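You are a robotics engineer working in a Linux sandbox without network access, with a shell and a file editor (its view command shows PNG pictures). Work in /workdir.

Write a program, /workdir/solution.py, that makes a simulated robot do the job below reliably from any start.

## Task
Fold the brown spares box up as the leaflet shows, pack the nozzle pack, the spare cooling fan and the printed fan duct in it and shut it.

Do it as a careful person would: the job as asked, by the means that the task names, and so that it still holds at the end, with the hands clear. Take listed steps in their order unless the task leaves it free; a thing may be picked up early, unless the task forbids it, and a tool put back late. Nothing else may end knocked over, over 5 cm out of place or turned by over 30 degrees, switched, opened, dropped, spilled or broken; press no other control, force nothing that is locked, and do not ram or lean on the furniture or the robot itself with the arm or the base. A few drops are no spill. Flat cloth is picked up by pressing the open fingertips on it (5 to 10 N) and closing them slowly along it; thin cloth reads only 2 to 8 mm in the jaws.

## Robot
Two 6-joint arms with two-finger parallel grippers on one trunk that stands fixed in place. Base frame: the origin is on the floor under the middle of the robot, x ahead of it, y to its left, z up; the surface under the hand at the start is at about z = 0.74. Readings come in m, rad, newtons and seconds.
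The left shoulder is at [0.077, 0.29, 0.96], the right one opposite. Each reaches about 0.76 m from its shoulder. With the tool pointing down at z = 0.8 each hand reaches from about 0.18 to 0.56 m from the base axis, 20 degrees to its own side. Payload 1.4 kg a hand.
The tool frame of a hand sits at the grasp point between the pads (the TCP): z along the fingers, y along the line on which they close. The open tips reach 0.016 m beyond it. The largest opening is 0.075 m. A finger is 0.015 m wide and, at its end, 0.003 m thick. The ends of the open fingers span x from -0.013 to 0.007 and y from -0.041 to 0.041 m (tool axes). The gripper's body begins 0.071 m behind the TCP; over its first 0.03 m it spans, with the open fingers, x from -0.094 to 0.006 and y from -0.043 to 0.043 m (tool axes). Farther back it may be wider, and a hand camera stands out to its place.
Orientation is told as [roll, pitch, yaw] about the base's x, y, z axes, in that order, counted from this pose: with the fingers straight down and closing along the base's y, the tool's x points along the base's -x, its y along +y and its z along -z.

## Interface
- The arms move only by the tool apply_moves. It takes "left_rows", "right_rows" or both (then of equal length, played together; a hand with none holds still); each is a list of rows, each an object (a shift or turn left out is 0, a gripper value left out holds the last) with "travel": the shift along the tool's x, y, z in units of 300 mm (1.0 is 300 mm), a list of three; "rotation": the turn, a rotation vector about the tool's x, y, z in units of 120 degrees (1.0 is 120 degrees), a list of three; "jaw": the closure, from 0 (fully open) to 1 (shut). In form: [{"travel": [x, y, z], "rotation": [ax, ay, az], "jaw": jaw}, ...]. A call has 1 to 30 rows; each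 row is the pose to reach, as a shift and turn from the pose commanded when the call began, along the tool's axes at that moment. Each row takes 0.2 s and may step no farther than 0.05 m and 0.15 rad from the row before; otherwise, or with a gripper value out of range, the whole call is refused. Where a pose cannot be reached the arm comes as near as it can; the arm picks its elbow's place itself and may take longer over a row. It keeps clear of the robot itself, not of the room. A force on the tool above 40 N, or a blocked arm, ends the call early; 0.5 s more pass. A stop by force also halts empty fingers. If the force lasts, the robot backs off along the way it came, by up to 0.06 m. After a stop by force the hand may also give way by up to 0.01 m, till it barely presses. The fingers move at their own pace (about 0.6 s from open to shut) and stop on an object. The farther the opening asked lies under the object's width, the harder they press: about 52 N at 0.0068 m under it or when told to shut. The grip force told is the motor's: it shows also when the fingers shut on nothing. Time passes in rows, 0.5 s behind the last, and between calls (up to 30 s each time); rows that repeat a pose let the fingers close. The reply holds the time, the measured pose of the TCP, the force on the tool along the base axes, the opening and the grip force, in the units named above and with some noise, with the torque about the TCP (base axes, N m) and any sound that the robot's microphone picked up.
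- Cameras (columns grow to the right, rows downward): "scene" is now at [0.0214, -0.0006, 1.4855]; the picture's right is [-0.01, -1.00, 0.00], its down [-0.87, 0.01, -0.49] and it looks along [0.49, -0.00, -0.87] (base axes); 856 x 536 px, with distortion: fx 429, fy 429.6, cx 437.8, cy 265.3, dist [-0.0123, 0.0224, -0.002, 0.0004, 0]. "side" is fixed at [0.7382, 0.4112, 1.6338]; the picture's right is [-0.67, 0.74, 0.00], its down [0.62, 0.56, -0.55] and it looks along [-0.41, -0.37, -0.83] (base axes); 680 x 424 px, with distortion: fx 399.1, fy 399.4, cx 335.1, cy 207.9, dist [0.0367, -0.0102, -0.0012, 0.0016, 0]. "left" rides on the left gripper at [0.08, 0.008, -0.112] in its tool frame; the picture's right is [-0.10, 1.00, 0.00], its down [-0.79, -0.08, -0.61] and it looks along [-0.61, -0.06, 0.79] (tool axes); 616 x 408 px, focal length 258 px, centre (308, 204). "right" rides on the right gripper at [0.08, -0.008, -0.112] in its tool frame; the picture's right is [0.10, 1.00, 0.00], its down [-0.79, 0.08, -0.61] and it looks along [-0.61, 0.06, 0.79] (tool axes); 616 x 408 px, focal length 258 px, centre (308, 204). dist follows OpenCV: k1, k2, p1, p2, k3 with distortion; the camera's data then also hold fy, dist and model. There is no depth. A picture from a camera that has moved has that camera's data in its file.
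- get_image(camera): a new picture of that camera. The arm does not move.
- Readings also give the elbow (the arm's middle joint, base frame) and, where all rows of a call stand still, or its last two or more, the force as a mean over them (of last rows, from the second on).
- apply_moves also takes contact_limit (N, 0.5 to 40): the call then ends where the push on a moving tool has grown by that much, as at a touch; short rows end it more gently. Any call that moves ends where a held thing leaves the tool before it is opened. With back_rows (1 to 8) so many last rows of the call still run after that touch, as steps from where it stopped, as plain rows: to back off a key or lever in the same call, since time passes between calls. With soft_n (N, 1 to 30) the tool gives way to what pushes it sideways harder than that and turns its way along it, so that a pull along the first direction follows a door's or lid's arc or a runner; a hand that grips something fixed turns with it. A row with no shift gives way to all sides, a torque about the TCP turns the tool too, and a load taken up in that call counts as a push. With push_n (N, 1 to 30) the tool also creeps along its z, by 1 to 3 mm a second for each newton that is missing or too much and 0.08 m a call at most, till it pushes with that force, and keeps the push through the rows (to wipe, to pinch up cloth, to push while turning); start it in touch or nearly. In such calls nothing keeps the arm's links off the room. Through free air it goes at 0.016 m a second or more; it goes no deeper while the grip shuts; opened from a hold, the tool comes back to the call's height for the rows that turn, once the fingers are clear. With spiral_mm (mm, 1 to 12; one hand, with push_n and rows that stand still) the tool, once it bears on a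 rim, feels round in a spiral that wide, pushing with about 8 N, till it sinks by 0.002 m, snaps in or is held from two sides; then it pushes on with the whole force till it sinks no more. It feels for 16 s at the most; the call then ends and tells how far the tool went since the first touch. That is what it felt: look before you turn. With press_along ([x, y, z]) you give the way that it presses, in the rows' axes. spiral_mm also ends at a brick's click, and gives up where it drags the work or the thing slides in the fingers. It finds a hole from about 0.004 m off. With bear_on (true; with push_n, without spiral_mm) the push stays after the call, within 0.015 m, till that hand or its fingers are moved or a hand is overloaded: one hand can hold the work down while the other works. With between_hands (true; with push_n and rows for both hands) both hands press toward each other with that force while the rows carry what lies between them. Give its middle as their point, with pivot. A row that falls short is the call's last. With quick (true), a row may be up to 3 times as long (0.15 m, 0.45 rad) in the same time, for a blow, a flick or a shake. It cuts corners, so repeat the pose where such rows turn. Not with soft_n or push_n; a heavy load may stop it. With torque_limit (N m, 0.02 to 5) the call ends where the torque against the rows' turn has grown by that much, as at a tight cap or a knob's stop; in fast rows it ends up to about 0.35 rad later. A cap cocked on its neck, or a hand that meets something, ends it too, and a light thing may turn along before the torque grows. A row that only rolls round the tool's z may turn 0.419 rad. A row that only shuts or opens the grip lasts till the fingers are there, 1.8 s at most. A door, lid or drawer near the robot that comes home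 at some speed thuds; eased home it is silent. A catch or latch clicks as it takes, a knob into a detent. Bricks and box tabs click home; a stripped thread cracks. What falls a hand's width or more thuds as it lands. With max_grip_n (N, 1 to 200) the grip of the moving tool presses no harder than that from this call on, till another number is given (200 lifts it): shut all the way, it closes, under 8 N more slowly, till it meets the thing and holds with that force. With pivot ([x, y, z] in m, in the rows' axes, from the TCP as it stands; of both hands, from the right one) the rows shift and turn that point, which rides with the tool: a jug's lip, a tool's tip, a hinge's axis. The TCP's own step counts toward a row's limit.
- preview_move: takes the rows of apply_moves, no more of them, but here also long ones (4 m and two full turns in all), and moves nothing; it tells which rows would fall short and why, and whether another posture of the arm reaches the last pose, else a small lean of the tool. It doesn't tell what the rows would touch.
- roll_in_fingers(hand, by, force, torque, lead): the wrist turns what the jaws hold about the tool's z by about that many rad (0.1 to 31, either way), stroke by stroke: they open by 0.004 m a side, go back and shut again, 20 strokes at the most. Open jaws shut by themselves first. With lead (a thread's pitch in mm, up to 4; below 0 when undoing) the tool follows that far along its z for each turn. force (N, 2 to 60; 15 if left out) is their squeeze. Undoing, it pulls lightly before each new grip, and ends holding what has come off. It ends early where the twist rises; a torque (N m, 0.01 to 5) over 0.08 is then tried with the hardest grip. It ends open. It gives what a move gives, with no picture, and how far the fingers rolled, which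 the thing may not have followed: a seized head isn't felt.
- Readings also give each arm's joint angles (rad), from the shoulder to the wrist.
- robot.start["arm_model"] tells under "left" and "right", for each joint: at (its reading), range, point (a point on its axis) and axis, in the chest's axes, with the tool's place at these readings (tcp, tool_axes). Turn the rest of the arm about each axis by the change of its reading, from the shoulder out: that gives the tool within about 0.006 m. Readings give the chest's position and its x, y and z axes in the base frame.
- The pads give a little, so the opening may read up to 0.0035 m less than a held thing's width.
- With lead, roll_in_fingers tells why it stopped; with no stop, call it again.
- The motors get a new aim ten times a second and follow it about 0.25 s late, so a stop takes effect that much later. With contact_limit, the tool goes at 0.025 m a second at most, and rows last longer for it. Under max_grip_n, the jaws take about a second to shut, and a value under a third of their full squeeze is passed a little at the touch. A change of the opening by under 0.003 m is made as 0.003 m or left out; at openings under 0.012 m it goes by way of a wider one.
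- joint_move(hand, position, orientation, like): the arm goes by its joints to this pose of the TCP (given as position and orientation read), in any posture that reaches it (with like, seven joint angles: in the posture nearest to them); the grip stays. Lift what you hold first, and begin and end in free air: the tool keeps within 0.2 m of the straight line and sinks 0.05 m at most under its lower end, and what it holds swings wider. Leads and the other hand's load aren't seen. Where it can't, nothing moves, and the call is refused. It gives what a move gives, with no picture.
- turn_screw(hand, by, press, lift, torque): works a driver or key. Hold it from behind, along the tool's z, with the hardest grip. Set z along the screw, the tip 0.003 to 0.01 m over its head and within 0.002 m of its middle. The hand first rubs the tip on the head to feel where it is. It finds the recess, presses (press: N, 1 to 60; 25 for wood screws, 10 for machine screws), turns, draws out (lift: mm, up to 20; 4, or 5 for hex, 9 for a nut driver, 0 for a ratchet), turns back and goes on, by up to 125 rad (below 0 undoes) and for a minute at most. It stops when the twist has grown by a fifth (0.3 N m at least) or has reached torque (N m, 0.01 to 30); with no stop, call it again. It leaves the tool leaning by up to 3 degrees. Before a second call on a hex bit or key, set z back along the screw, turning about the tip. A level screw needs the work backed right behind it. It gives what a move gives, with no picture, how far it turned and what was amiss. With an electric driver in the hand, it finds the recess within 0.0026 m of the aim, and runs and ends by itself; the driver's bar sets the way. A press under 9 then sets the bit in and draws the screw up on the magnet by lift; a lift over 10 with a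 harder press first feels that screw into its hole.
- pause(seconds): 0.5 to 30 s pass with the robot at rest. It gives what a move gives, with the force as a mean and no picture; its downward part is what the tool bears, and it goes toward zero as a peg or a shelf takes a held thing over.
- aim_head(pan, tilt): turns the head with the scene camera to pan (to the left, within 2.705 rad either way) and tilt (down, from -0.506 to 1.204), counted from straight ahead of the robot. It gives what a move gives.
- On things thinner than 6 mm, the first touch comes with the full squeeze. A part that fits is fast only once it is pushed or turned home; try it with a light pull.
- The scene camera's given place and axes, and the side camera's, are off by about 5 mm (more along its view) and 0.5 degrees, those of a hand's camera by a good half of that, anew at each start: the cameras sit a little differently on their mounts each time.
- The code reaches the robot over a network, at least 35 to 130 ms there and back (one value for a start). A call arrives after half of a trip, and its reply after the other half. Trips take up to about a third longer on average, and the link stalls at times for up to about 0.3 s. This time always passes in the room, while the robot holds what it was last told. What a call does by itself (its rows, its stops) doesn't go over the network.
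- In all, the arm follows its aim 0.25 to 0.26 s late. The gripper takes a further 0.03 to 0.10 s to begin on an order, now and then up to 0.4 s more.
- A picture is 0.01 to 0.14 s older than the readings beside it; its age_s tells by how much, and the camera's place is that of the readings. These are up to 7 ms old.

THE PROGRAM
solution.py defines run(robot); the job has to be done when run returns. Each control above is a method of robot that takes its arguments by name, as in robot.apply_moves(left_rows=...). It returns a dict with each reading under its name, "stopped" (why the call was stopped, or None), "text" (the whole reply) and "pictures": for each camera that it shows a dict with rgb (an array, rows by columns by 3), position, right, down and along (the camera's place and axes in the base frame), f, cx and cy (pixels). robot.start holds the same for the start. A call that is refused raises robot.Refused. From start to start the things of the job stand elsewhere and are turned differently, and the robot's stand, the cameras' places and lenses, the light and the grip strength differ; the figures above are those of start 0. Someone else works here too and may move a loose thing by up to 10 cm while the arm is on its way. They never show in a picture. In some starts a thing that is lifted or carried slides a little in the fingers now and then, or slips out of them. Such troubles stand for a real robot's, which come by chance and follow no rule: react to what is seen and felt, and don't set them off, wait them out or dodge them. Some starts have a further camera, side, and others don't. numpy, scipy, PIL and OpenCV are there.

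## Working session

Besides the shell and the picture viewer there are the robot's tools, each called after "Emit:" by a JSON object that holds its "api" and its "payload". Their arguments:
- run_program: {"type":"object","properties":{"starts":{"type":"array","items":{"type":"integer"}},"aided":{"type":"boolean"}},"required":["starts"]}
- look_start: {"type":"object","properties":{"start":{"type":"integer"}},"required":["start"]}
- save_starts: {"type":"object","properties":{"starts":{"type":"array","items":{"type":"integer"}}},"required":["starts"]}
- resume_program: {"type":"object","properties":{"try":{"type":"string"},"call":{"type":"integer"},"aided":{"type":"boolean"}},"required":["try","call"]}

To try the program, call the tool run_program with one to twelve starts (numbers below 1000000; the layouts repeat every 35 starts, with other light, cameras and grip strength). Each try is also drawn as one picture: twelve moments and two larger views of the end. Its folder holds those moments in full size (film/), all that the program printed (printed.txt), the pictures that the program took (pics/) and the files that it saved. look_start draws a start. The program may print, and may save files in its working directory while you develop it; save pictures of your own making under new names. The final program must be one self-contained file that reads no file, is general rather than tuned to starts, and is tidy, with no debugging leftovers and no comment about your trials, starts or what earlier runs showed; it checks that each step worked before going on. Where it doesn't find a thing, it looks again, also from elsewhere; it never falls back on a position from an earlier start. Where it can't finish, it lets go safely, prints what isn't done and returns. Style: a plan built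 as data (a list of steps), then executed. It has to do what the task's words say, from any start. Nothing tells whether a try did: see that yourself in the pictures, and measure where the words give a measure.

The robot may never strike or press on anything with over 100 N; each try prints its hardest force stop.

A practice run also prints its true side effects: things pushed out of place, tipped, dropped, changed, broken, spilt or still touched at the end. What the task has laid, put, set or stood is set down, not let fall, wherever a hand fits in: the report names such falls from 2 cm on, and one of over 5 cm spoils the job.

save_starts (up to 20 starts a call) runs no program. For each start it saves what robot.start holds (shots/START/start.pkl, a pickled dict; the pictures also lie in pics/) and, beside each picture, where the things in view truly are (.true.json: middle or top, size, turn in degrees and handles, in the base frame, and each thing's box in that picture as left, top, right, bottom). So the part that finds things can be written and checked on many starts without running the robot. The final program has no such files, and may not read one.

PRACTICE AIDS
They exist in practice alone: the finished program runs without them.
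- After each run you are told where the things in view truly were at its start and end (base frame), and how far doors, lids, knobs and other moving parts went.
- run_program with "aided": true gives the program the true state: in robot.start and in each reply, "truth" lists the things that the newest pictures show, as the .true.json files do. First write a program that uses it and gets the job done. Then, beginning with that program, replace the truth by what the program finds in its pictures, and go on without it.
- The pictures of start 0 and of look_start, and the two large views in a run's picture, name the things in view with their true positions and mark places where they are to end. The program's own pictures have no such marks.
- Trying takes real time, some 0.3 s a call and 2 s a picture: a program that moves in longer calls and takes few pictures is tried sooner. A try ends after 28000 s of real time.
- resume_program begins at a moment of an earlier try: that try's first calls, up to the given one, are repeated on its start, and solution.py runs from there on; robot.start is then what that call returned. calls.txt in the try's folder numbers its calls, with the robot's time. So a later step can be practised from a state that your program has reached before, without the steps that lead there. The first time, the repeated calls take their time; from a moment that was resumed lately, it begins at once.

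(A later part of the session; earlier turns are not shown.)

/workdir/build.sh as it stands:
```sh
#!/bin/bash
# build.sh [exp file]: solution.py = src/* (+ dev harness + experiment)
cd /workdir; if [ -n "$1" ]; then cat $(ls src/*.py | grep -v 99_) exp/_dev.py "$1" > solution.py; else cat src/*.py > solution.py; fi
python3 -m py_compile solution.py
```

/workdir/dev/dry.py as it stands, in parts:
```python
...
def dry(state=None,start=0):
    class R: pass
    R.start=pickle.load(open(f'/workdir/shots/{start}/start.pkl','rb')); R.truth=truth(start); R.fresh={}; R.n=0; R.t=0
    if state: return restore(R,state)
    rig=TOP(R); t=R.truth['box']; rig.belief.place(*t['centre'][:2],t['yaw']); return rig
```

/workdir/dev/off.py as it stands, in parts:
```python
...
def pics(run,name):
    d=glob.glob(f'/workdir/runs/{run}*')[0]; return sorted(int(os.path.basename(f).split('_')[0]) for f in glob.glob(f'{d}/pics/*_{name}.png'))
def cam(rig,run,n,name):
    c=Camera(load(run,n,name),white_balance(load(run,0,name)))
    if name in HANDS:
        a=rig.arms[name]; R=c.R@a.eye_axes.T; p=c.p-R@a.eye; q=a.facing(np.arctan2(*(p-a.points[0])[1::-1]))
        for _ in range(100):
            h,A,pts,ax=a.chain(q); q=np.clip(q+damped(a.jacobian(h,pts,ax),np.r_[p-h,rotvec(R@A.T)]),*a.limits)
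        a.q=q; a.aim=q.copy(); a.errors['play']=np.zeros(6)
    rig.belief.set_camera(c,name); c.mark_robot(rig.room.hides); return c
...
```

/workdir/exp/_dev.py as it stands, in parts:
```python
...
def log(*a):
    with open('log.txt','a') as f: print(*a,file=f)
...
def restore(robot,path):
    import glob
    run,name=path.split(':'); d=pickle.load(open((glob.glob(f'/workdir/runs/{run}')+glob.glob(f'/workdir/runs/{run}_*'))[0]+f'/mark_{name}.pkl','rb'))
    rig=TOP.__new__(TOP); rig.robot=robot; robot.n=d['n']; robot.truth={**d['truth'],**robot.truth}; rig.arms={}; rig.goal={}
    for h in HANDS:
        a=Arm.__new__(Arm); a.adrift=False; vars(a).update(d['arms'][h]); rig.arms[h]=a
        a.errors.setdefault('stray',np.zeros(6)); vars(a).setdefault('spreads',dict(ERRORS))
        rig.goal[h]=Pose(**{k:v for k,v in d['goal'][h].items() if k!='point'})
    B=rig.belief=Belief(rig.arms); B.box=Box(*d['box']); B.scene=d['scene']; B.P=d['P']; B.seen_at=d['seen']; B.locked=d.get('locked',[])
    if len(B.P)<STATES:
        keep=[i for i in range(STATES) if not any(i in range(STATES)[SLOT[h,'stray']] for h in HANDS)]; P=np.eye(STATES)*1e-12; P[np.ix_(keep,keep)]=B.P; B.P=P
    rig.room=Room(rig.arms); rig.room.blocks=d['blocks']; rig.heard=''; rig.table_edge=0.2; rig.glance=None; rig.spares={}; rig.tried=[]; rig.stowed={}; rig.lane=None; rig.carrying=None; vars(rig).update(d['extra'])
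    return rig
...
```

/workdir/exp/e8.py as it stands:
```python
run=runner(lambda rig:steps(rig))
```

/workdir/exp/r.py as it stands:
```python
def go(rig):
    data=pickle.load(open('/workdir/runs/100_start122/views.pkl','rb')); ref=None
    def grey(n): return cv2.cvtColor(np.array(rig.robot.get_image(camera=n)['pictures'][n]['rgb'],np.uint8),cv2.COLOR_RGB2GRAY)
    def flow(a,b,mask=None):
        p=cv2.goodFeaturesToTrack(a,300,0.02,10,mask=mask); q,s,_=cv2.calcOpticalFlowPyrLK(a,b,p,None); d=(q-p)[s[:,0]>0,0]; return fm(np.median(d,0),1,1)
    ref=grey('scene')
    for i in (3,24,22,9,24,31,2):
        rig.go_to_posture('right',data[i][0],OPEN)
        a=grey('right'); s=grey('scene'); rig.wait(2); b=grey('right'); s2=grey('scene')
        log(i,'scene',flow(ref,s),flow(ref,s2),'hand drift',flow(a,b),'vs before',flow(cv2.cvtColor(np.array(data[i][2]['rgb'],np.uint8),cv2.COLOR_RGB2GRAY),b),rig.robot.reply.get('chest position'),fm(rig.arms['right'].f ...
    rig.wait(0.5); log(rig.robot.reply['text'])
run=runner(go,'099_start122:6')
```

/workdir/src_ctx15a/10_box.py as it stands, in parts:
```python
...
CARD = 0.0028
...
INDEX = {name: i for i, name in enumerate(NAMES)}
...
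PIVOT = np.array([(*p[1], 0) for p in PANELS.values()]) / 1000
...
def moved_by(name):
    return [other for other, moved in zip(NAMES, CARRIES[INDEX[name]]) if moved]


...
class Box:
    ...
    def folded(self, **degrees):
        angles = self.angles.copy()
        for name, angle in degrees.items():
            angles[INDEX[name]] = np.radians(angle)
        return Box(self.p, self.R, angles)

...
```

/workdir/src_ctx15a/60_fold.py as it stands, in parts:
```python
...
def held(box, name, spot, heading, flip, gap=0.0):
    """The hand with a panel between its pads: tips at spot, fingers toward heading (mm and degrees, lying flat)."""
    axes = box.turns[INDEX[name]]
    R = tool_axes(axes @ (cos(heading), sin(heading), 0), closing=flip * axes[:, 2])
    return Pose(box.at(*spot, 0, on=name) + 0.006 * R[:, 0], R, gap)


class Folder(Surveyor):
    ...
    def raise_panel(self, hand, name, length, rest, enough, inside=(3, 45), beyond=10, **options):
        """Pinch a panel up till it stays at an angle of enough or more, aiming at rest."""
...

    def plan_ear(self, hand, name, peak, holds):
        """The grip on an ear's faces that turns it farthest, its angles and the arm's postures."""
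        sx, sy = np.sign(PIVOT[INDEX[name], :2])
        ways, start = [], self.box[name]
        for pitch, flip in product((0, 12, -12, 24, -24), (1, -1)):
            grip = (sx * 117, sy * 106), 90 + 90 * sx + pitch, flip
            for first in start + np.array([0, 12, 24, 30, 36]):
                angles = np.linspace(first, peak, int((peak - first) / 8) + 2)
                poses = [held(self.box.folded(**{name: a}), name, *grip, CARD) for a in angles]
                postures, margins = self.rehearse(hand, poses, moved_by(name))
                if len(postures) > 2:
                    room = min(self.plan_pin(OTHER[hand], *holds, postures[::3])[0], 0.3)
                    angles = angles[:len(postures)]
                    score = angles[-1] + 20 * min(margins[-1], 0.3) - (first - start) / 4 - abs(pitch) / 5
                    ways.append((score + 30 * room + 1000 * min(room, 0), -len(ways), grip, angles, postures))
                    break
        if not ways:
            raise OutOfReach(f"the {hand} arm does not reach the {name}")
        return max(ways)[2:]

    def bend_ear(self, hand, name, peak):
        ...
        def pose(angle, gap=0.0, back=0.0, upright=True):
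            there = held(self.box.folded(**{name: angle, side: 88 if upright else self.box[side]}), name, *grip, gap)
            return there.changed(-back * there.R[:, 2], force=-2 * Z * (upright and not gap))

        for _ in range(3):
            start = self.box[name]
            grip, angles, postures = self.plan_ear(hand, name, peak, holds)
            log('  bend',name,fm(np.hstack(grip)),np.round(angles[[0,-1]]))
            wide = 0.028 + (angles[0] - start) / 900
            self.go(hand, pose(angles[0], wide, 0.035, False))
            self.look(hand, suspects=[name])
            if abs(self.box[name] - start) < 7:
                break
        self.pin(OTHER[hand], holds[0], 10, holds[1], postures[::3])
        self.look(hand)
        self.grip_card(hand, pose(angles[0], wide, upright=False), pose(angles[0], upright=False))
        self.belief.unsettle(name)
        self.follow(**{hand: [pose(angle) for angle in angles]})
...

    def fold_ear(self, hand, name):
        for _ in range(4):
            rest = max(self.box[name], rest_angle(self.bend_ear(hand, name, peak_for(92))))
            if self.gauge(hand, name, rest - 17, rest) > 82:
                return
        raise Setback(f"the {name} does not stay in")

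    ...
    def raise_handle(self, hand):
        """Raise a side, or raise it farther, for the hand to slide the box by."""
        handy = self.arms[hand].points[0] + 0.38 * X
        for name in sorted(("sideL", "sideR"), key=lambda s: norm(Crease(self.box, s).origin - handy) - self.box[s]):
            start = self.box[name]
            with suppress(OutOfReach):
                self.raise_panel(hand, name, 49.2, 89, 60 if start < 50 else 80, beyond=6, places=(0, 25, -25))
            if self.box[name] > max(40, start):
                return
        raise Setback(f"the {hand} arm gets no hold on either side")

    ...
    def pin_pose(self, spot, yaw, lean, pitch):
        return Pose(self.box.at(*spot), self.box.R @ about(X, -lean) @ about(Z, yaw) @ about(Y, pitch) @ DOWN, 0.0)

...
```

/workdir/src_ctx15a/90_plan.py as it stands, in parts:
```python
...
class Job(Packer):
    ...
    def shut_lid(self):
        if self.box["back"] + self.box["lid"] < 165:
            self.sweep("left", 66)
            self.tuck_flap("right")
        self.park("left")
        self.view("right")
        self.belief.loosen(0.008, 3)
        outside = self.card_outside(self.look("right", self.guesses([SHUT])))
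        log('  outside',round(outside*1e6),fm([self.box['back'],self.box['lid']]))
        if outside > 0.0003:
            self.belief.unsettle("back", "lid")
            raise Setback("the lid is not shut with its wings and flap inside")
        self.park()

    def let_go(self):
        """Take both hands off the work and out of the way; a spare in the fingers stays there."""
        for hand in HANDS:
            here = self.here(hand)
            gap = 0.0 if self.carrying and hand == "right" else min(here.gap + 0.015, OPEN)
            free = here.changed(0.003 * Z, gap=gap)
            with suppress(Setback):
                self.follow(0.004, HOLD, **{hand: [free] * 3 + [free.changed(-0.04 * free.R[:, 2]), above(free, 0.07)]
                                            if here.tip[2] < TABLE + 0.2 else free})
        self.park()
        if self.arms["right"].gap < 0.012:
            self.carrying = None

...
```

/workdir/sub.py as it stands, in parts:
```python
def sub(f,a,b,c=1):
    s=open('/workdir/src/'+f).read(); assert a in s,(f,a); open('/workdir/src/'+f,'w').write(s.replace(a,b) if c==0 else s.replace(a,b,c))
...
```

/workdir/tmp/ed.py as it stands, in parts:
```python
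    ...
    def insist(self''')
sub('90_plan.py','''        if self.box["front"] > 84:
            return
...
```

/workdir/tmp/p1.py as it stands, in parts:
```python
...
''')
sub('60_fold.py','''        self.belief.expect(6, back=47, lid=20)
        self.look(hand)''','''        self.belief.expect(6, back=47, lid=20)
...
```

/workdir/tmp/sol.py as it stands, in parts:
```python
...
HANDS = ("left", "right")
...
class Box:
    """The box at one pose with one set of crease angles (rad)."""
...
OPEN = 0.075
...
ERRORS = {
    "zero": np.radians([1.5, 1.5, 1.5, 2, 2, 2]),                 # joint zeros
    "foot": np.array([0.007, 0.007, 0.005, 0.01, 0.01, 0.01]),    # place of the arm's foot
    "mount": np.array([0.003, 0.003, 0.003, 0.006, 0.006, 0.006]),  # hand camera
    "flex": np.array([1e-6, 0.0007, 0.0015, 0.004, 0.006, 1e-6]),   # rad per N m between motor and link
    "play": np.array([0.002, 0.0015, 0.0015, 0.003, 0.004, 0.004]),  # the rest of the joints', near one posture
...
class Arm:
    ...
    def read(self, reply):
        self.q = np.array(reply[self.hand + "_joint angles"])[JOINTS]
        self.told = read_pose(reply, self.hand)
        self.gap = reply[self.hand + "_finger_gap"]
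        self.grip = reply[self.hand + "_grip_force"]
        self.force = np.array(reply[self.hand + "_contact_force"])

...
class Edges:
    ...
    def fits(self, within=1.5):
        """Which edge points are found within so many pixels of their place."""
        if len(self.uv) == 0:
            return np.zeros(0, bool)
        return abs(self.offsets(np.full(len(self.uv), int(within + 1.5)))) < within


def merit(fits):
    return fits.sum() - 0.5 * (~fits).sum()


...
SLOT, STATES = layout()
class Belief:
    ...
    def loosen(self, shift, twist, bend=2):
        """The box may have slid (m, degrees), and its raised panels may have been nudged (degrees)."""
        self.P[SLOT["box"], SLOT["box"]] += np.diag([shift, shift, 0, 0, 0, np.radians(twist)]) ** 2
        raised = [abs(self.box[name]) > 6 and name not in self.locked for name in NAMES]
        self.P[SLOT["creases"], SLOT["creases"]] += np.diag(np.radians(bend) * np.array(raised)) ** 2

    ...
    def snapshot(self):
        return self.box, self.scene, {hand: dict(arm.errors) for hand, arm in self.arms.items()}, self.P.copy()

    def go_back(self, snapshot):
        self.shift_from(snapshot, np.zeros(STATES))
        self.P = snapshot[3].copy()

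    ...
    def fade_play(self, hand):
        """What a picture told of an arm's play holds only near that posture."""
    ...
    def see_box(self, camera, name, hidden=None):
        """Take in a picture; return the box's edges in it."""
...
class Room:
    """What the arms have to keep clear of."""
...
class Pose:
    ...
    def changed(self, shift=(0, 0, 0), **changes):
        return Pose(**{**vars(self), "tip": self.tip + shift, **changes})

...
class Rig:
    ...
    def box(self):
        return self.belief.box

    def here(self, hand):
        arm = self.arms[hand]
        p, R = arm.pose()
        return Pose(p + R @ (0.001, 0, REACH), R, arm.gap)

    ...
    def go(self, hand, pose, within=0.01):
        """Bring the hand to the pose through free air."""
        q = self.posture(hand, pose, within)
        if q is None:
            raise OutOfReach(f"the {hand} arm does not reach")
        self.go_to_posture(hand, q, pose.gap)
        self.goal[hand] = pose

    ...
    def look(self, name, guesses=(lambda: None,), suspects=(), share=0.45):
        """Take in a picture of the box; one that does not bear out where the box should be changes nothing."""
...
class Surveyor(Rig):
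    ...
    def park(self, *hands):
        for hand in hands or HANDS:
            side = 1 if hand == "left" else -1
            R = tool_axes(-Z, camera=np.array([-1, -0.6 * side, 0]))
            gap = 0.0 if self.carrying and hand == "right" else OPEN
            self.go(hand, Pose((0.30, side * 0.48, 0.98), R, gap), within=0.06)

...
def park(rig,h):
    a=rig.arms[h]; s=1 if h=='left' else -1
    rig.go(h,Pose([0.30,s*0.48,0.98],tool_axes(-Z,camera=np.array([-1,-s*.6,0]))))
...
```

```bash
cd /workdir && cp -r src src_ctx16_stray && cp src_ctx15a/*.py src/ && python3 - <<'EOF'
s=open('exp/_dev.py').read()
s=s.replace("""        a.errors.setdefault('stray',np.zeros(6)); vars(a).setdefault('spreads',dict(ERRORS))
""","")
i=s.index("    if len(B.P)<STATES:"); j=s.index("    rig.room=Room(rig.arms)")
s=s[:i]+s[j:]
open('exp/_dev.py','w').write(s)
EOF
./build.sh exp/e8.py; cat > tmp/t8.py <<'EOF'
import os; os.environ['OMP_NUM_THREADS']=os.environ['OPENBLAS_NUM_THREADS']='1'
import sys; sys.path.insert(0,'dev')
from off import *
np.set_printoptions(precision=1,suppress=True,linewidth=200)
for run,m in (('099_start122',10),('097_start124',10)):
    ns=pics(run,'right')[1:]; L=open(f'runs/{run}/log.txt').read()
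    k=L.split('-- 6 ')[1].split('== mark 6')[0].count('look'); n=ns[k]; print(run,n)
    rig=dry(f'{run}:{m}'); B=rig.belief; a=rig.arms['right']; a.gap=0
    c=cam(rig,run,n,'right'); B.fade_play('right'); t0=rig.here('right').tip-rig.box.p; st=B.snapshot()
    for x,y in [(None,None)]+list(product((-.02,-.01,0,.01,.02),(-0.01,0,0.01))):
        B.go_back(st)
        if x is not None:
            B.loosen(0.006,3); B.box=Box(B.box.p+(x,y,0),B.box.R,B.box.angles)
        e=B.see_box(c,'right',rig.room.hides); ok=e.fits()
        print(x,y,ok.sum(),len(ok),round(merit(ok)),(rig.here('right').tip-rig.box.p-t0)*1e3,round(rig.box.yaw,1))
EOF
python3 tmp/t8.py; grep -n "def merit" -A4 src/*.py
```

```text
099_start122 170
None None 158 375 50 [ 5.3 -2.8 -0.7] 1.4
-0.02 -0.01 185 371 92 [ 9.2 -7.  -2.2] 2.7
-0.02 0 174 379 72 [ 10.1 -10.1  -2.1] 3.6
-0.02 0.01 200 377 112 [ 15.9 -15.4  -1.1] 2.6
-0.01 -0.01 207 375 123 [ 14.4 -10.4  -1.4] 2.1
-0.01 0 202 377 114 [ 15.2 -14.6  -1.1] 2.6
-0.01 0.01 204 378 117 [ 15.4 -15.4  -1. ] 2.6
0 -0.01 208 375 124 [13.9 -9.7 -1.3] 2.0
0 0 205 377 119 [ 14.5 -12.2  -1.2] 2.2
0 0.01 183 382 84 [ 11.1 -12.   -1.6] 3.4
0.01 -0.01 208 375 124 [13.7 -9.8 -1.2] 1.9
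0.01 0 154 383 40 [  7.2 -19.2  -2.1] 2.9
0.01 0.01 167 379 61 [  4.8 -14.2  -2.1] 1.2
0.02 -0.01 188 375 94 [ 9.7 -8.1 -1.6] 2.9
0.02 0 210 376 127 [ 13.7 -11.1  -0.9] 1.9
0.02 0.01 77 383 -76 [-13.4 -20.6  -3.1] 1.8
097_start124 206
None None 181 363 90 [-12.    2.5   1.1] 0.7
-0.02 -0.01 251 383 185 [-16.4   5.2   2.2] -0.0
-0.02 0 123 401 -16 [8.6 5.8 0.8] -0.3
-0.02 0.01 122 398 -16 [11.3  4.6  1.4] -1.0
-0.01 -0.01 253 383 188 [-16.6   5.1   2.3] -0.1
-0.01 0 251 383 185 [-16.6   5.1   2.3] -0.0
-0.01 0.01 186 359 100 [-15.7   0.9   2.5] 0.0
0 -0.01 256 383 192 [-16.8   5.    2.4] -0.1
0 0 254 383 190 [-16.8   5.    2.4] -0.1
0 0.01 219 357 150 [-16.7   4.6   2.4] -0.0
0.01 -0.01 256 383 192 [-17.    4.9   2.4] -0.2
0.01 0 256 383 192 [-17.    4.9   2.4] -0.1
0.01 0.01 218 357 148 [-16.9   4.5   2.5] -0.1
0.02 -0.01 255 383 191 [-17.2   4.8   2.5] -0.2
0.02 0 255 383 191 [-17.2   4.8   2.5] -0.2
0.02 0.01 218 358 148 [-17.1   4.5   2.5] -0.1
src/30_vision.py:138:def merit(fits):
src/30_vision.py-139-    return fits.sum() - 0.5 * (~fits).sum()
src/30_vision.py-140-
src/30_vision.py-141-
src/30_vision.py-142-FINGER_LINE = np.array([(7, 6.6, -8), (7, 2.7, 15), (6.6, 0, 15.7), (-5, 0, 16), (-14, 0, 6)]) / 1000
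```

View /workdir/runs/099_start122/ov/137_right.png

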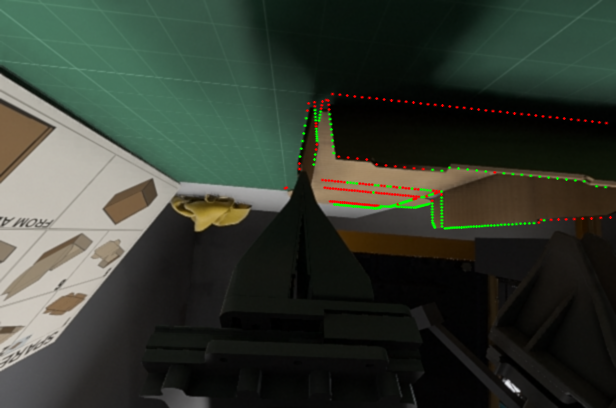

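```bash
cd /workdir && cat src/45_room.py
```

```text
# ---------------------------------------------------------------- keeping clear

def hand_balls():
    """Balls that fill the hand: centre with the jaws shut, side that it opens to, radius."""
    rows = []
    for depth in (0.0015, 0.007, 0.013, 0.020, 0.027, 0.035, 0.044, 0.054, 0.064, 0.074):
        r = np.interp(depth, (0, 0.026, 0.046, 0.066), (0.003, 0.007, 0.015, 0.024)) / 2
        for x in np.linspace(0.007 - r, r - 0.005 - 0.93 * depth, 2 + int(depth / 0.016)):
            rows += [(x, side * r, REACH - depth, side, r) for side in (-1, 1)]
    rows += [(x, y, -0.087, 0, 0.017) for x in (-0.079, -0.056, -0.032, -0.009) for y in (-0.03, 0, 0.03)]
    rows += [(-0.044, 0, -0.115, 0, 0.033), (-0.044, 0, -0.15, 0, 0.033)]
    rows += [(0.08, 0, -0.112, 0, 0.022), (0.045, 0, -0.122, 0, 0.012), (0.015, 0, -0.122, 0, 0.012)]
    rows = np.array(rows)
    return rows[:, :3], rows[:, 3], rows[:, 4]


HAND_BALLS, HAND_SIDES, HAND_RADII = hand_balls()
RADII = np.r_[HAND_RADII, 0.036, 0.036, np.full(9, 0.045)]
FINGER_BALLS = np.r_[HAND_SIDES != 0, np.zeros(11, bool)]


def balls(arm, q, gap, told=False):
    """Centres of the balls that fill hand and arm, truly or by the robot's own reckoning."""
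    p, R, at, axes = arm.chain(q) if told else arm.true_chain(q)
    hand = (HAND_BALLS + np.outer(HAND_SIDES, Y) * gap / 2) @ R.T + p
    return np.vstack([hand, at[4], at[4] + 0.025 * axes[4], np.linspace(at[3], at[2], 6),
                      np.linspace(at[2], at[1], 5)[1:4]])


def block_distance(points, middle, axes, half):
    beyond = abs((points - middle) @ axes) - half
    return norm(np.maximum(beyond, 0)) + np.minimum(beyond.max(-1), 0)


TRUNK = np.array([-0.037, 0, 0.437]), np.eye(3), np.array([0.2, 0.42, 0.437])
LEAFLET_SIZE, LEAFLET_LEAN = np.array([0.006, 0.42, 0.297]), 30


def leaflet_block(x, y, yaw):
    """The leaflet, from the middle of its foot."""
    axes = about(Z, yaw) @ about(Y, LEAFLET_LEAN)
    return np.array([x, y, TABLE]) + axes[:, 2] * LEAFLET_SIZE[2] / 2, axes, LEAFLET_SIZE / 2


class Room:
    """What the arms have to keep clear of."""

    def __init__(self, arms):
        self.arms, self.blocks = arms, {"trunk": TRUNK}
        self.dice = np.random.default_rng(0)
        self.laden = None      # the hand that holds a spare
        self.spacing = 0.012   # room that the robot wants between its arms

    def apart(self, hand, q, gap, others, strain=0.0):
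        """Least room to the other arm in these (readings, gap); the robot's own check goes by where an arm is aimed."""
        arm, other, rooms = self.arms[hand], self.arms[OTHER[hand]], []
        for told, aim, wanted in ((False, q, 0.015), (True, q + strain, self.spacing)):
            points = balls(arm, aim, gap, told)[:, None]
            rooms += [(norm(points - balls(other, *state, told)) - RADII - RADII[:, None]).min() - wanted
                      for state in others]
        return min(rooms)

    def clearance(self, hand, q, gap, box=None):
        """Least room round the arm; without a box, the fingers may touch the table."""
        points = balls(self.arms[hand], q, gap)
        room = points[:, 2] - TABLE + (FINGER_BALLS if box is None else 0)
        for block in self.blocks.values():
            room = np.minimum(room, block_distance(points, *block))
        if box is not None:
            room = np.minimum(room, box.distance(points))
        return (room - RADII).min()

    def route(self, hand, first, last, gap, box, margin):
        """Postures that lead from first to last through free air, or None."""
        arm, other = self.arms[hand], self.arms[OTHER[hand]]

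        def room_at(q):
            return min(self.clearance(hand, q, gap, box), self.apart(hand, q, gap, [(other.q, other.gap)]))

        def free(a, b):
            for share in self.dice.permutation(np.linspace(0, 1, int(abs(b - a).max() / 0.03) + 2)):
                q = a + (b - a) * share
                wanted = min(margin, *(room + 0.03 * abs(q - end).max() for room, end in zip(ends, (first, last))))
                if room_at(q) < wanted:
                    return False
            return True

        def raised(q, lift):
            p, R = arm.true_chain(q)[:2]
            return arm.solve(p + lift, R, q, 0.15)[0]

        def exits(end):
            homeward = unit(arm.points[0] * Y)
            for attempt in range(120):
                aside = 0.05 * (self.dice.normal(size=3) + homeward * (attempt % 3)) * (attempt > 4)
                q = raised(end, Z * (0.04 + 0.02 * (attempt % 7)) + aside)
                if free(end, q):
                    yield q

        ends = [room_at(q) - 0.002 for q in (first, last)]
        if free(first, last):
            return [last]
        for attempt, a, b in zip(range(60), exits(first), exits(last)):
            for middle in [(a + b) / 2] + [raised((a + b) / 2, self.dice.normal(0.05 * Z, 0.06))] * (attempt > 4):
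                if free(a, middle) and free(middle, b):
                    return [a, middle, b, last]
        return None

    def hides(self, eye, points):
        """Which points an arm hides from the eye."""
        hidden = np.zeros(len(points), bool)
        length = norm(points - eye)
        rays = (points - eye) / length[:, None]
        for hand, arm in self.arms.items():
            centres = np.vstack([balls(arm, arm.q, arm.gap), arm.pose()[0]]) - eye
            radii = np.r_[RADII, arm.gap / 2 * (hand == self.laden)]
            ahead = rays @ centres.T
            inside = norm(centres) ** 2 - ahead ** 2 < (1.2 * radii + 0.004 * (radii > 0)) ** 2
            hidden |= (inside & (ahead > radii) & (ahead < length[:, None]) & (norm(centres) > 1.6 * radii)
                       & (norm(centres) > 0.045)).any(1)
        return hidden
```

```bash
cd /workdir && cat > tmp/p.py <<'EOF'
from sub import *
sub('60_fold.py','''    def plan_ear(self, hand, name, peak, holds):
        """The grip on an ear's faces that turns it farthest, its angles and the arm's postures."""
        sx, sy = np.sign(PIVOT[INDEX[name], :2])
''','''    def ear_pose(self, name, angle, grip, gap, upright=False):
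        """The hand with an ear between its pads; they right a side that sags."""
        side = "side" + name[-1]
        return held(self.box.folded(**{name: angle, side: 88 if upright else max(self.box[side], 82)}), name, *grip, gap)

    def plan_ear(self, hand, name, peak, holds):
        """The grip on an ear's faces that turns it farthest, its angles and the arm's postures."""
        sx, sy = np.sign(PIVOT[INDEX[name], :2])
''')
sub('60_fold.py','''poses = [held(self.box.folded(**{name: a}), name, *grip, CARD) for a in angles]''','''poses = [self.ear_pose(name, angle, grip, CARD) for angle in angles]''')
sub('60_fold.py','''            there = held(self.box.folded(**{name: angle, side: 88 if upright else self.box[side]}), name, *grip, gap)
''','''            there = self.ear_pose(name, angle, grip, gap, upright)
''')
sub('60_fold.py','''wide = 0.028 + (angles[0] - start) / 900
''','''wide = min(0.028 + (angles[0] - start) / 900 + max(0, 82 - self.box[side]) / 600, OPEN)
''')
sub('60_fold.py','''    def fold_ear(self, hand, name):
        for _ in range(4):
''','''    def fold_ear(self, hand, name):
        side = "side" + name[-1]
        if all(self.box[ear] < 20 for ear in moved_by(side)[1:]):
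            self.raise_panel(hand, side, 49.2, 89, 78, beyond=0, places=(0, 20, -20))
        for _ in range(4):
''')
sub('60_fold.py','''        aside = 0.0
        for _ in range(4):
            self.go(hand, self.pin_pose(*way).changed(0.04 * Z))
''','''        aside, over = 0.0, self.pin_pose(*way).changed(0.05 * Z)
        with suppress(Setback):
            self.go(hand, over.changed(-0.05 * over.R[:, 2]))
            self.look(hand)
        for _ in range(4):
            self.go(hand, self.pin_pose(*way).changed(0.04 * Z))
''')
sub('90_plan.py','''        self.park()
        if self.arms["right"].gap''','''        for hand in HANDS:
            with suppress(Setback):
                self.park(hand)
        self.park()
        if self.arms["right"].gap''')
EOF
PYTHONPATH=. python3 tmp/p.py && ./build.sh exp/e8.py; grep -n "def moved_by" -A4 src/10_box.py
```

```text
55:def moved_by(name):
56-    return [other for other, moved in zip(NAMES, CARRIES[INDEX[name]]) if moved]
57-
58-
59-def half_planes(outline):
```

```bash
cd /workdir && cat > tmp/p.py <<'EOF'
from sub import *
sub('60_fold.py','''        with suppress(Setback):
            self.go(hand, over.changed(-0.05 * over.R[:, 2]))
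            self.look(hand)
''','''        with suppress(OutOfReach):
            self.go(hand, over.changed(-0.05 * over.R[:, 2]))
            self.look(hand, share=0.3)
''')
EOF
PYTHONPATH=. python3 tmp/p.py; echo "run=runner(lambda rig:steps(rig,11),'099_start122:10')" > exp/r.py; ./build.sh exp/r.py
```

```text
(no output)
```

Emit:
{"api": "resume_program", "payload": {"try": "099_start122", "call": 132, "aided": true}}

```text
start 122: the program ran to its end; ended at 1419 s after 360 calls; force stops 0; side effects: none; picture: runs/102_start122/film.png
truly, at the start (base frame, m): brown spares box middle [0.494, 0.134, 0.741], turned 25.0 degrees; nozzle pack middle [0.429, -0.167, 0.758], turned 25.0 degrees; brown spares box inside top [0.494, 0.136, 0.743], turned 25.0 degrees; spare cooling fan middle [0.5, -0.321, 0.759], turned 25.0 degrees; printed fan duct middle [0.464, -0.244, 0.759], turned 25.0 degrees; spares order board middle [0.466, -0.249, 0.744], turned 25.0 degrees; brown spares box left back ear middle [0.354, 0.172, 0.741], turned to 0.0 degrees (shut 90.0, open 0.0); brown spares box left side middle [0.394, 0.087, 0.741], turned to -0.0 degrees (shut 90.0, open 0.0); brown spares box left front ear middle [0.434, 0.001, 0.741], turned to -0.0 degrees (shut 90.0, open 0.0); brown spares box left lid wing middle [0.325, 0.26, 0.741], turned to 0.0 degrees (shut 90.0, open 0.0); brown spares box back wall middle [0.455, 0.219, 0.741], turned to -0.0 degrees (shut 90.0, open 0.0); brown spares box inner wall middle [0.557, -0.001, 0.741], turned to 0.0 degrees (shut 90.0, open 0.0); brown spares box lid middle [0.417, 0.299, 0.741], turned to -0.0 degrees (shut 90.0, open 0.0); brown spares box wall top middle [0.546, 0.024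, 0.741], turned to -0.0 degrees (shut 90.0, open 0.0); brown spares box front wall middle [0.534, 0.049, 0.741], turned to -0.0 degrees (shut 90.0, open 0.0); brown spares box lid flap middle [0.382, 0.375, 0.741], turned to 0.0 degrees (shut 90.0, open 0.0)
truly, at the end (base frame, m): brown spares box middle [0.394, 0.14, 0.741], turned 2.0 degrees; nozzle pack middle [0.395, 0.11, 0.752], turned -178.0 degrees; brown spares box inside top [0.394, 0.141, 0.743], turned 2.0 degrees; spare cooling fan middle [0.427, 0.175, 0.753], turned 90.0 degrees; printed fan duct middle [0.36, 0.18, 0.753], turned -178.0 degrees; brown spares box left back ear middle [0.332, 0.203, 0.766], turned to 89.9 degrees (shut 90.0, open 0.0); brown spares box back wall middle [0.391, 0.21, 0.766], turned to 87.7 degrees (shut 90.0, open 0.0); spares order board middle [0.467, -0.249, 0.744], turned 25.0 degrees; brown spares box right back ear middle [0.45, 0.208, 0.766], turned to 90.0 degrees (shut 90.0, open 0.0); brown spares box lid middle [0.393, 0.147, 0.787], turned to 95.2 degrees (shut 90.0, open 0.0); brown spares box left lid wing middle [0.315, 0.142, 0.769], turned to 99.1 degrees (shut 90.0, open 0.0); brown spares box left side middle [0.307, 0.136, 0.766], turned to 89.8 degrees (shut 90.0, open 0.0); brown spares box right lid wing middle [0.472, 0.148, 0.769], turned to 101.0 degrees (shut 90.0, open 0.0); brown spares box right side middle [0.48, 0.143, 0.766], turned to 89.8 degrees (shut 90.0, open 0.0)
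truly, parts that move: brown spares box left back ear turns from 90 (shut) to 0 (open) degrees: 0 at the start, -31.5 to 154.7 on the way, 89.9 at the end; brown spares box left side turns from 90 (shut) to 0 (open) degrees: -0 at the start, -0 to 147.6 on the way, 89.8 at the end; brown spares box left front ear turns from 90 (shut) to 0 (open) degrees: -0 at the start, -31.5 to 151.5 on the way, 89.6 at the end; brown spares box left lid wing turns from 90 (shut) to 0 (open) degrees: 0 at the start, 0 to 166.6 on the way, 99.1 at the end; brown spares box back wall turns from 90 (shut) to 0 (open) degrees: -0 at the start, -0.6 to 90.6 on the way, 87.7 at the end; brown spares box inner wall turns from 90 (shut) to 0 (open) degrees: 0 at the start, 0 to 154.6 on the way, 87.4 at the end; brown spares box lid turns from 90 (shut) to 0 (open) degrees: -0 at the start, -0 to 95.3 on the way, 95.2 at the end; brown spares box wall top turns from 90 (shut) to 0 (open) degrees: -0 at the start, -0 to 93.6 on the way, 91.8 at the end
```

```bash
cd /workdir && grep -A3 -e '^  pin ' runs/102_start122/log.txt | cut -c1-110 | grep -v '^--' | head -30; grep -c SETBACK runs/102_start122/log.txt; echo "run=runner(lambda rig:steps(rig,12,14),'099_start122:11')" > exp/r.py; ./build.sh exp/r.py
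```

```text
  pin ((np.float64(72.0), -100, 1.4), 90, -45, 0) 0.46
    look 137 r 282/485 3,-3,-0 [30/104] 
    reseat 140 203 -5,-2,-0
    look 139 r 203/376 7,0,-2 [31/83] 
  pin ((np.float64(-72.0), -100, 1.4), 135, -35, 15) 0.53
    look 156 r 322/391 -5,2,-1 [25/28] 
    look 158 r 264/341 -2,3,-0 [31/36] 
159 pinned r:-69,-98,9 e 3,2,8 dR 0,-1,-0 F 0,1,13 g0/40 | box -7,-0,1 y-1 t0 
  pin ((np.float64(-55.0), -92, 1.4), 45, -35, 0) 0.67
    look 175 r 361/472 -3,4,2 [60/93] 
    look 177 r 326/448 1,-1,1 [73/97] 
178 pinned r:-50,-92,10 e 5,0,9 dR 0,-1,-0 F -0,0,11 g0/37 | box -7,-3,1 y-0 t0 
  pin ((np.float64(55.0), -92, 1.4), 135, -35, 0) 0.61
    look 195 r 361/500 1,1,-1 [61/93] 
    look 197 r 330/441 1,-0,-2 [91/104] 
198 pinned r:63,-91,14 e 8,1,13 dR 0,-2,-0 F 4,1,14 g0/37 | box -5,-2,1 y-0 t0 
  pin ((0, 150, 1.4), 0, 15, 0) 0.7
    look 251 l 341/466 1,-3,-1 [5/7] fearL=83/90
    look 253 l 306/344 -0,1,-0 [2/2] fearL=84/90
254 pinned l:-2,152,2 e -2,2,1 dR 0,1,0 F -3,-0,13 g0/40 | box -7,-2,1 y-1 t0 
  pin ((-30, -10, 1.4), 0, -20, 0) 0.67
    look 369 r 465/621 4,-4,1 [33/35] 
    look 371 r 382/518 0,-0,-1 [35/35] 
372 pinned r:-22,-12,10 e 8,-2,9 dR 0,-1,-0 F 4,3,15 g0/35 | box -5,-2,-0 y-0 t0 
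  pin ((0, -64.3, 50.4), 0, -45, 0) 0.48
    look 385 r 377/512 -3,-0,1 [30/37] 
    look 387 r 354/481 -1,0,1 [25/37] 
388 pinned r:6,-64,58 e 6,-0,8 dR 0,-2,-0 F 0,-1,12 g0/36 | box -6,-2,-0 y0 t0 
  pin ((0, -64.3, 50.4), 0, -45, 0) 0.36
    look 448 r 308/494 1,-2,-1 [13/27] 
0
```

Emit:
{"api": "resume_program", "payload": {"try": "099_start122", "call": 172, "aided": true}}

```text
start 122: the program ran to its end; ended at 729 s after 65 calls; force stops 1, the hardest at 54 N; side effects: none; picture: runs/103_start122/film.png
truly, at the start (base frame, m): brown spares box middle [0.494, 0.134, 0.741], turned 25.0 degrees; nozzle pack middle [0.429, -0.167, 0.758], turned 25.0 degrees; brown spares box inside top [0.494, 0.136, 0.743], turned 25.0 degrees; spare cooling fan middle [0.5, -0.321, 0.759], turned 25.0 degrees; printed fan duct middle [0.464, -0.244, 0.759], turned 25.0 degrees; spares order board middle [0.466, -0.249, 0.744], turned 25.0 degrees; brown spares box left back ear middle [0.354, 0.172, 0.741], turned to 0.0 degrees (shut 90.0, open 0.0); brown spares box left side middle [0.394, 0.087, 0.741], turned to -0.0 degrees (shut 90.0, open 0.0); brown spares box left front ear middle [0.434, 0.001, 0.741], turned to -0.0 degrees (shut 90.0, open 0.0); brown spares box left lid wing middle [0.325, 0.26, 0.741], turned to 0.0 degrees (shut 90.0, open 0.0); brown spares box back wall middle [0.455, 0.219, 0.741], turned to -0.0 degrees (shut 90.0, open 0.0); brown spares box inner wall middle [0.557, -0.001, 0.741], turned to 0.0 degrees (shut 90.0, open 0.0); brown spares box lid middle [0.417, 0.299, 0.741], turned to -0.0 degrees (shut 90.0, open 0.0); brown spares box wall top middle [0.546, 0.024, 0.741], turned to -0.0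 degrees (shut 90.0, open 0.0); brown spares box front wall middle [0.534, 0.049, 0.741], turned to -0.0 degrees (shut 90.0, open 0.0); brown spares box lid flap middle [0.382, 0.375, 0.741], turned to 0.0 degrees (shut 90.0, open 0.0)
truly, at the end (base frame, m): brown spares box middle [0.388, 0.244, 0.742], turned 1.0 degrees; nozzle pack middle [0.429, -0.167, 0.758], turned 25.0 degrees; brown spares box inside top [0.388, 0.245, 0.743], turned 1.0 degrees; spare cooling fan middle [0.5, -0.321, 0.759], turned 25.0 degrees; printed fan duct middle [0.464, -0.244, 0.759], turned 25.0 degrees; brown spares box left back ear middle [0.327, 0.307, 0.767], turned to 92.3 degrees (shut 90.0, open 0.0); brown spares box left side middle [0.301, 0.242, 0.766], turned to 88.0 degrees (shut 90.0, open 0.0); brown spares box back wall middle [0.387, 0.337, 0.742], turned to -0.0 degrees (shut 90.0, open 0.0); brown spares box right back ear middle [0.447, 0.309, 0.767], turned to 91.5 degrees (shut 90.0, open 0.0); brown spares box left front ear middle [0.331, 0.178, 0.767], turned to 91.7 degrees (shut 90.0, open 0.0); brown spares box lid middle [0.385, 0.426, 0.741], turned to 0.0 degrees (shut 90.0, open 0.0); brown spares box left lid wing middle [0.285, 0.427, 0.742], turned to 0.1 degrees (shut 90.0, open 0.0); brown spares box right side middle [0.475, 0.245, 0.766], turned to 87.5 degrees (shut 90.0, open 0.0); brown spares box right front ear middle [0.447, 0.18, 0.767], turned to 91.9 degrees (shut 90.0, open 0.0); brown spares box front wall middle [0.389, 0.15, 0.741], turned to 0.0 degrees (shut 90.0, open 0.0); brown spares box wall top middle [0.39, 0.122, 0.742], turned to 0.3 degrees (shut 90.0, open 0.0)
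truly, parts that move: brown spares box left back ear turns from 90 (shut) to 0 (open) degrees: 0 at the start, -14.3 to 154.6 on the way, 92.3 at the end; brown spares box left side turns from 90 (shut) to 0 (open) degrees: -0 at the start, -0 to 88.2 on the way, 88 at the end; brown spares box left front ear turns from 90 (shut) to 0 (open) degrees: -0 at the start, -14.4 to 154.1 on the way, 91.7 at the end; brown spares box left lid wing turns from 90 (shut) to 0 (open) degrees: 0 at the start, 0 to 0.1 on the way, 0.1 at the end; brown spares box back wall turns from 90 (shut) to 0 (open) degrees: -0 at the start, -0.8 to -0 on the way, -0 at the end; brown spares box inner wall turns from 90 (shut) to 0 (open) degrees: 0 at the start, 0 to 52.9 on the way, 51.2 at the end; brown spares box lid turns from 90 (shut) to 0 (open) degrees: -0 at the start, -0 to 0.1 on the way, 0 at the end; brown spares box wall top turns from 90 (shut) to 0 (open) degrees: -0 at the start, -0 to 1.3 on the way, 0.3 at the end
```

```bash
cd /workdir && rm -rf src_ctx16a; cp -r src src_ctx16a; cat src/00_head.py; sed -n 398,640p src/60_fold.py
```

```text
"""Fold the spares box as its leaflet shows, pack the three spares in it and shut it."""
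import re
from contextlib import suppress
from functools import partial
from itertools import product
from operator import itemgetter

import cv2
import numpy as np
from scipy.spatial.transform import Rotation

HANDS = ("left", "right")
OTHER = {"left": "right", "right": "left"}
TABLE = 0.74
X, Y, Z = np.eye(3)


class Setback(Exception):
    """A step did not work out; the message says what is amiss."""


class OutOfReach(Setback):
    """An arm cannot get at the box where it lies."""


class Slipped(Setback):
    """What the fingers held has left them."""


# ---------------------------------------------------------------- geometry

def sin(degrees):
    return np.sin(np.radians(degrees))


def cos(degrees):
    return np.cos(np.radians(degrees))


def norm(v):
    return np.linalg.norm(v, axis=-1)


def unit(v):
    v = np.asarray(v, float)
    return v / np.maximum(norm(v), 1e-12)[..., None]


def skew(a):
    return np.array([[0, -a[2], a[1]], [a[2], 0, -a[0]], [-a[1], a[0], 0.0]])


def turn(vector):
    """Rotation matrix of a rotation vector (rad)."""
    angle = np.sqrt(np.dot(vector, vector))
    if angle < 1e-9:
        return np.eye(3)
    k = skew(np.asarray(vector) / angle)
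    return np.eye(3) + np.sin(angle) * k + (1 - np.cos(angle)) * k @ k


def about(axis, degrees):
    return turn(np.asarray(axis, float) * np.radians(degrees))


def rotvec(R):
    v = np.array([R[2, 1] - R[1, 2], R[0, 2] - R[2, 0], R[1, 0] - R[0, 1]]) / 2
    s, c = np.sqrt(v @ v), (R[0, 0] + R[1, 1] + R[2, 2] - 1) / 2
    if c < -0.99:
        return Rotation.from_matrix(R).as_rotvec()
    return v * (np.arctan2(s, c) / s if s > 1e-9 else 1.0)


def squared_up(columns):
    u, _, v = np.linalg.svd(np.array(columns, float).T)
    return u @ v


def read_pose(reply, hand):
    turned = Rotation.from_euler("xyz", reply[hand + "_orientation"]).as_matrix()
    return np.array(reply[hand + "_position"], float), turned @ np.diag([-1.0, 1.0, -1.0])


        self.belief.expect(3, sideL=89, sideR=89, fearL=90, fearR=90)
        self.belief.expect(4, **STAPLED)

    def press_ridge(self, hand):
        """Press the top of the roll down with the slanted edge of the shut fingers."""
        other = self.arms[OTHER[hand]]

        def pose(along, heading, lean):
            toward = self.box.R @ (cos(heading), sin(heading), 0)
            R = tool_axes(-Z * cos(lean) - toward * sin(lean), camera=-toward)
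            return Pose(self.box.at(along, -63.5, 54), R, 0.0)

        def worth(way):
            postures, margins = self.rehearse(hand, [pose(*way)], ("front", "top", "inner", "fearL", "fearR"))
            if not postures:
                return -1
            strain = self.arms[hand].straining(postures[0], pose(*way).tip, -33 * Z, np.zeros(3))
            apart = self.room.apart(hand, postures[0], 0.0, [(other.q, other.gap)], strain)
            room = min(self.room.clearance(hand, postures[0], 0.0), apart + 0.042, 0.03)
            return min(margins[0], 0.3) + 20 * room - way[0] / 1000

        way = max(product((55, 62, 69), range(50, 131, 20), (22,)), key=worth)
        log('  press',way,worth(way))
        there = pose(*way)
        back = there.changed(0.025 * Z + 0.04 * self.box.R[:, 1])
        holder, holding = OTHER[hand], self.goal[OTHER[hand]]

        def land():
            self.look(hand, self.guesses([ROLL, STAPLED]))
            self.belief.unsettle(*ROLL)
            spot = pose(*way)
            self.follow(0.004, **{hand: spot.changed(0.012 * Z)})
            spot = spot.changed((spot.tip - self.here(hand).tip) * (1, 1, 0) * self.arms[hand].adrift)
            self.follow(0.004, **{hand: [spot.changed(0.012 * Z), spot.changed(-0.002 * Z)]})
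            return spot

        def land_again():
            here = self.here(hand).changed(0.003 * self.box.R[:, 1], gap=0.0)
            for stop in (here, here.changed((back.tip[2] - here.tip[2]) * Z + 0.01 * self.box.R[:, 1]), back):
                self.persist(hand, stop, 0.004)
            self.belief.loosen(0.004, 1.5)
            return land()

        def astray(inward=0.005):
            off = (self.here(hand).tip - pose(*way).tip) @ self.box.R
            return off[1] > inward or off[2] < -0.014

        def press(push):
            for force in (push,) if self.goal[hand].force.any() else (8, 15, push):
                if not astray():
                    self.persist(hand, there.changed(-0.003 * Z, force=-force * Z), 0.003)
                    trace('probe %d' % force,self,'lr')
            self.wait(2)
            trace('press %d' % push,self,'lr')

        def close(gap):
            self.persist(holder, holding.changed(gap=gap), 0.002, 5)
            trace('closed',self,'lr')

        self.go(hand, back)
        there = land()
        press(22)
        for gap, push in ((0.0103, 26), (0.0095, 26), (0.0087, 28), (0.0079, 28), (0.0095, 32), (0.0087, 32)):
            if astray():
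                close(0.014)
                there = land_again()
                press(22)
            close(gap)
            press(push)
            if "click" in self.heard:
                close(0.016)
                if astray(0.003):
                    there = land_again()
                press(30)
                press(33)
                break
        away = back.changed(self.box.R @ (0, 0.07, 0.04))
        self.follow(0.003, **{hand: [there, there.changed(0.012 * Z), back, away]})
        free = self.here(holder).changed(gap=0.03)
        if "click" not in self.heard:
            free = free.changed(-0.014 * self.box.R[:, 1], gap=OPEN)
        self.follow(0.004, **{holder: [free] * 3 + [free.changed(0.06 * Z)]})
        trace('off',self,'lr')

    def lift_lid(self, hand):
        """Lift the lid by its flap, so that the back wall's crease gives and a finger finds room behind the lid."""
        flap = self.box["flap"]
        if self.box["back"] > 22:
            return

        def stages(steepest):
            ways = np.linspace((self.box["back"], self.box["lid"]), (steepest - flap + 6, 6), 6)
            return [self.box.folded(back=b, lid=l, flap=min(flap, steepest - b - l)) for b, l in ways]

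        def poses(steepest, *grip):
            return [held(box, "flap", *grip, CARD) for box in stages(steepest)]

        def worth(way):
            return min(self.ease(hand, poses(*way), moved_by("back")), 0.25) + way[0] / 300 - abs(way[2] + 90) / 500

        steepest, *grip = max(product((125, 115), [(0, 272), (-30, 272)], (-90, -75, -60, -105), (1, -1)), key=worth)
        log('  back',steepest,grip)
        postures = self.rehearse(hand, poses(steepest, *grip), moved_by("back"))[0]
        self.pin(OTHER[hand], [(0, -5, 1.4), (30, -10, 1.4), (-30, -10, 1.4)], 12, (-20, -30), postures[-1:])

        def pose(box, gap=0.0, back=0.0):
            there = held(box, "flap", *grip, gap)
            return there.changed(-back * there.R[:, 2])

        self.go(hand, pose(self.box, 0.024, 0.035))
        self.look(hand)
        way = stages(steepest)
        self.belief.unsettle("back", "lid")
        self.grip_card(hand, pose(way[0], 0.024), pose(way[0]))
        self.follow(**{hand: [pose(box) for box in way[1:]]})
        trace('lift',self,'lr')
        self.wait(SETTING)
        rest = self.box.folded(back=rest_angle(way[-1]["back"]) - 6, lid=0)
        self.follow(**{hand: [pose(way[-2]), pose(rest)]})
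        self.follow(**{hand: [pose(rest, 0.045)] * 3 + [pose(rest, 0.045, 0.04)]})
        self.unpin(OTHER[hand])
        trace('off',self,'lr')
        self.belief.expect(6, back=rest["back"], lid=0, flap=flap)
        self.look(hand)
        if self.box["back"] < 20:
            raise Setback("the lid does not stay lifted")

    def sweep(self, hand, last):
        """Push the lid from behind till the back wall stands and the lid's crease is at the last angle."""
        back, lid = self.box["back"], min(self.box["lid"], last - 10)
        lever = np.interp(lid, (30, 45), (1, 0.4))      # a lid bent too far would catch its wings on the ears
        course = [(back, lid, 105 * lever), ((back + 90) / 2, lid + 3 * lever, 100 * lever),
                  (88, lid + 8 * lever, 80 * lever), (90, max(lid + 8, min(last - 8, 42)), 52), (88, last, 46)]

        def poses(finger, pitch):
            out = []
            for k, (b, l, reach) in enumerate(course):
                reach = min(reach, (40 + 49 * cos(b)) / max(sin(b + l - 90), 0.1))    # rear finger behind the box
                tip = self.box.folded(back=b, lid=l).at(0, 118.1 + reach, -1.4, on="lid")
                R = Crease(self.box, "back").astride(np.interp(b + l, (40, 110), (40, 48)), finger, pitch)
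                out.append(Pose(tip, R, 0.062 if k < 4 else 0.055, finger))
            behind = out[0].changed(self.box.R @ (0, 0.035, 0))
            return [behind.changed(self.box.R @ (0, 0.02, 0.04)), behind] + out

        way = max(product((1, -1), (0, -15, -30)),
                  key=lambda w: min(self.ease(hand, poses(*w), moved_by("back")), 0.3) + w[1] / 300)
        postures = self.rehearse(hand, poses(*way), moved_by("back"))[0]
        log('  sweep',way,self.ease(hand, poses(*way), moved_by("back")))
        self.pin(OTHER[hand], [(0, -64.3, 50.4)], 10, (-45, -40), postures[-1:],
                 [self.box.folded(back=88, lid=angle) for angle in (last - 15, last)])
        self.go(hand, poses(*way)[0])
        stroke = poses(*way)
        self.belief.unsettle("back", "lid")
        self.follow(**{hand: stroke[:4]})
        trace('swept',self,'lr')
        for pose in stroke[4:]:
            miss = self.insist(hand, pose, 4)
            trace('swept '+fm(self.box.R.T@self.goal[hand].force,1,1),self,'lr')
            if norm(miss) > 0.018:
                raise Setback("the lid does not give way")
        self.belief.expect(2, back=88)
        self.belief.expect(6, lid=last)

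    def stand_lid(self, hand):
        self.sweep(hand, 38)
        self.wait(SETTING)
        here = self.goal[hand].changed(force=(0, 0, 0))
        self.follow(**{hand: here.changed(self.box.R @ (0, 0.13, 0.02))})
        self.unpin(OTHER[hand])
        trace('off',self,'lr')
        self.belief.expect(6, back=47, lid=20)
        self.view(hand)
        self.look(hand)
        if self.box["back"] < 38:
            raise Setback("the back wall does not stay up")

    def tuck_flap(self, hand):
        """Push the flap's edge in over the front wall with the side of the fingers; the other hand shuts the lid."""
        pusher = OTHER[hand]
        out, block = self.goal[hand].changed(force=(0, 0, 0)), self.goal[pusher]

        def pitched(y, z, lean, pitch):
            return Pose(self.box.at(0, y, z), self.box.R @ about(X, lean) @ about(Y, pitch) @ DOWN, 0.0)

        paddle = partial(pitched, pitch=max((0, -10, -20, -30), key=lambda pitch: pitch / 300 + min(
            self.ease(hand, [pitched(-100, 70, 15, pitch), pitched(-55, 63, 15, pitch)]), 0.25)))
        log('  paddle',paddle.keywords)

        def cradle(lid, forward, down):
            tip = self.box.folded(back=89, lid=lid).at(0, 162, -1.4, on="lid")
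            return block.changed(tip=tip, force=self.box.R @ (0, -forward, -down))

        def lid_angle():
            tip = self.here(pusher).by(block.finger).tip - Crease(self.box, "lid").origin
            return np.degrees(np.arctan2(norm(tip[:2] @ self.box.R[:2, 1:2]), tip[2] - CARD / 2))

        def feed(deeper, firmness):
            """Push the edge in with this depth (mm) and force (N) to spare; returns whether the lid then goes down."""
            self.follow(0.003, **{pusher: cradle(66, 0.5, 2.5), hand: paddle(-88, 74, 15)})
            for y, z, push in ((-72, 68, 1), (deeper - 61, 64, 1.5)):
                self.follow(0.003, **{pusher: cradle(66, push, 2.5)})
                self.insist(hand, paddle(y, z, 17), 5, 0.003)
                trace('flap '+fm(self.box.R.T@self.goal[hand].force,1,1),self,'lr')
            self.insist(hand, paddle(deeper - 60, 57, 17), 5, 0.003)
            trace('low '+fm(self.box.R.T@self.goal[hand].force,1,1),self,'lr')
            rubbing = self.goal[hand].changed(force=self.goal[hand].force + firmness * self.box.R[:, 1])
            for down in (5, 7, 9, 12, 15, 18):
                self.follow(0.003, **{pusher: cradle(72, 1.5, down), hand: rubbing})
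                self.follow(0.004, **{hand: [rubbing.changed(self.box.R[:, 0] * by) for by in (0.012, -0.012, 0)]})
                trace('push %d %.0f' % (down, lid_angle()),self,'lr')
                if lid_angle() > 79:
                    return True
                if (rubbing.tip - self.here(hand).tip) @ self.box.R[:, 1] > 0.008:
                    break
            self.follow(0.003, **{pusher: cradle(56, 0.5, 1)})
            self.follow(0.003, **{hand: paddle(-100, 70, 15)})
            trace('back',self,'lr')
            return False

        self.follow(0.005, **{pusher: cradle(66, 0.5, 2.5)})
        self.follow(0.005, **{hand: [out, out.changed(self.box.R @ (0, -0.03, 0.012)), paddle(-100, 70, 15)]})
        with suppress(Setback):
            self.look(hand)
        log('  tuck',fm([self.box["lid"],self.box["flap"],self.box['back']]))
        self.belief.unsettle("back", "lid")
        if not any(feed(*spare) for spare in ((0, 1), (2.5, 2), (5, 3))):
            raise Setback("the flap does not go in")
        self.follow(0.004, **{hand: paddle(-92, 66, 25), pusher: cradle(82, 0, 6)})
        trace('out',self,'lr')
        for down in (6, 8, 10, 12):
            self.persist(pusher, cradle(90, 0, down), 0.002)
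            trace('home %.0f' % lid_angle(),self,'lr')
            if lid_angle() > 89:
                break
        self.wait(SETTING)
        free = self.here(pusher).by(block.finger)
        for pose in (free, free.changed(0.004 * Z, gap=OPEN), free.changed(self.box.R @ (0, 0.05, 0.04), gap=OPEN)):
            self.persist(pusher, pose, 0.003)
        trace('off',self,'lr')
```

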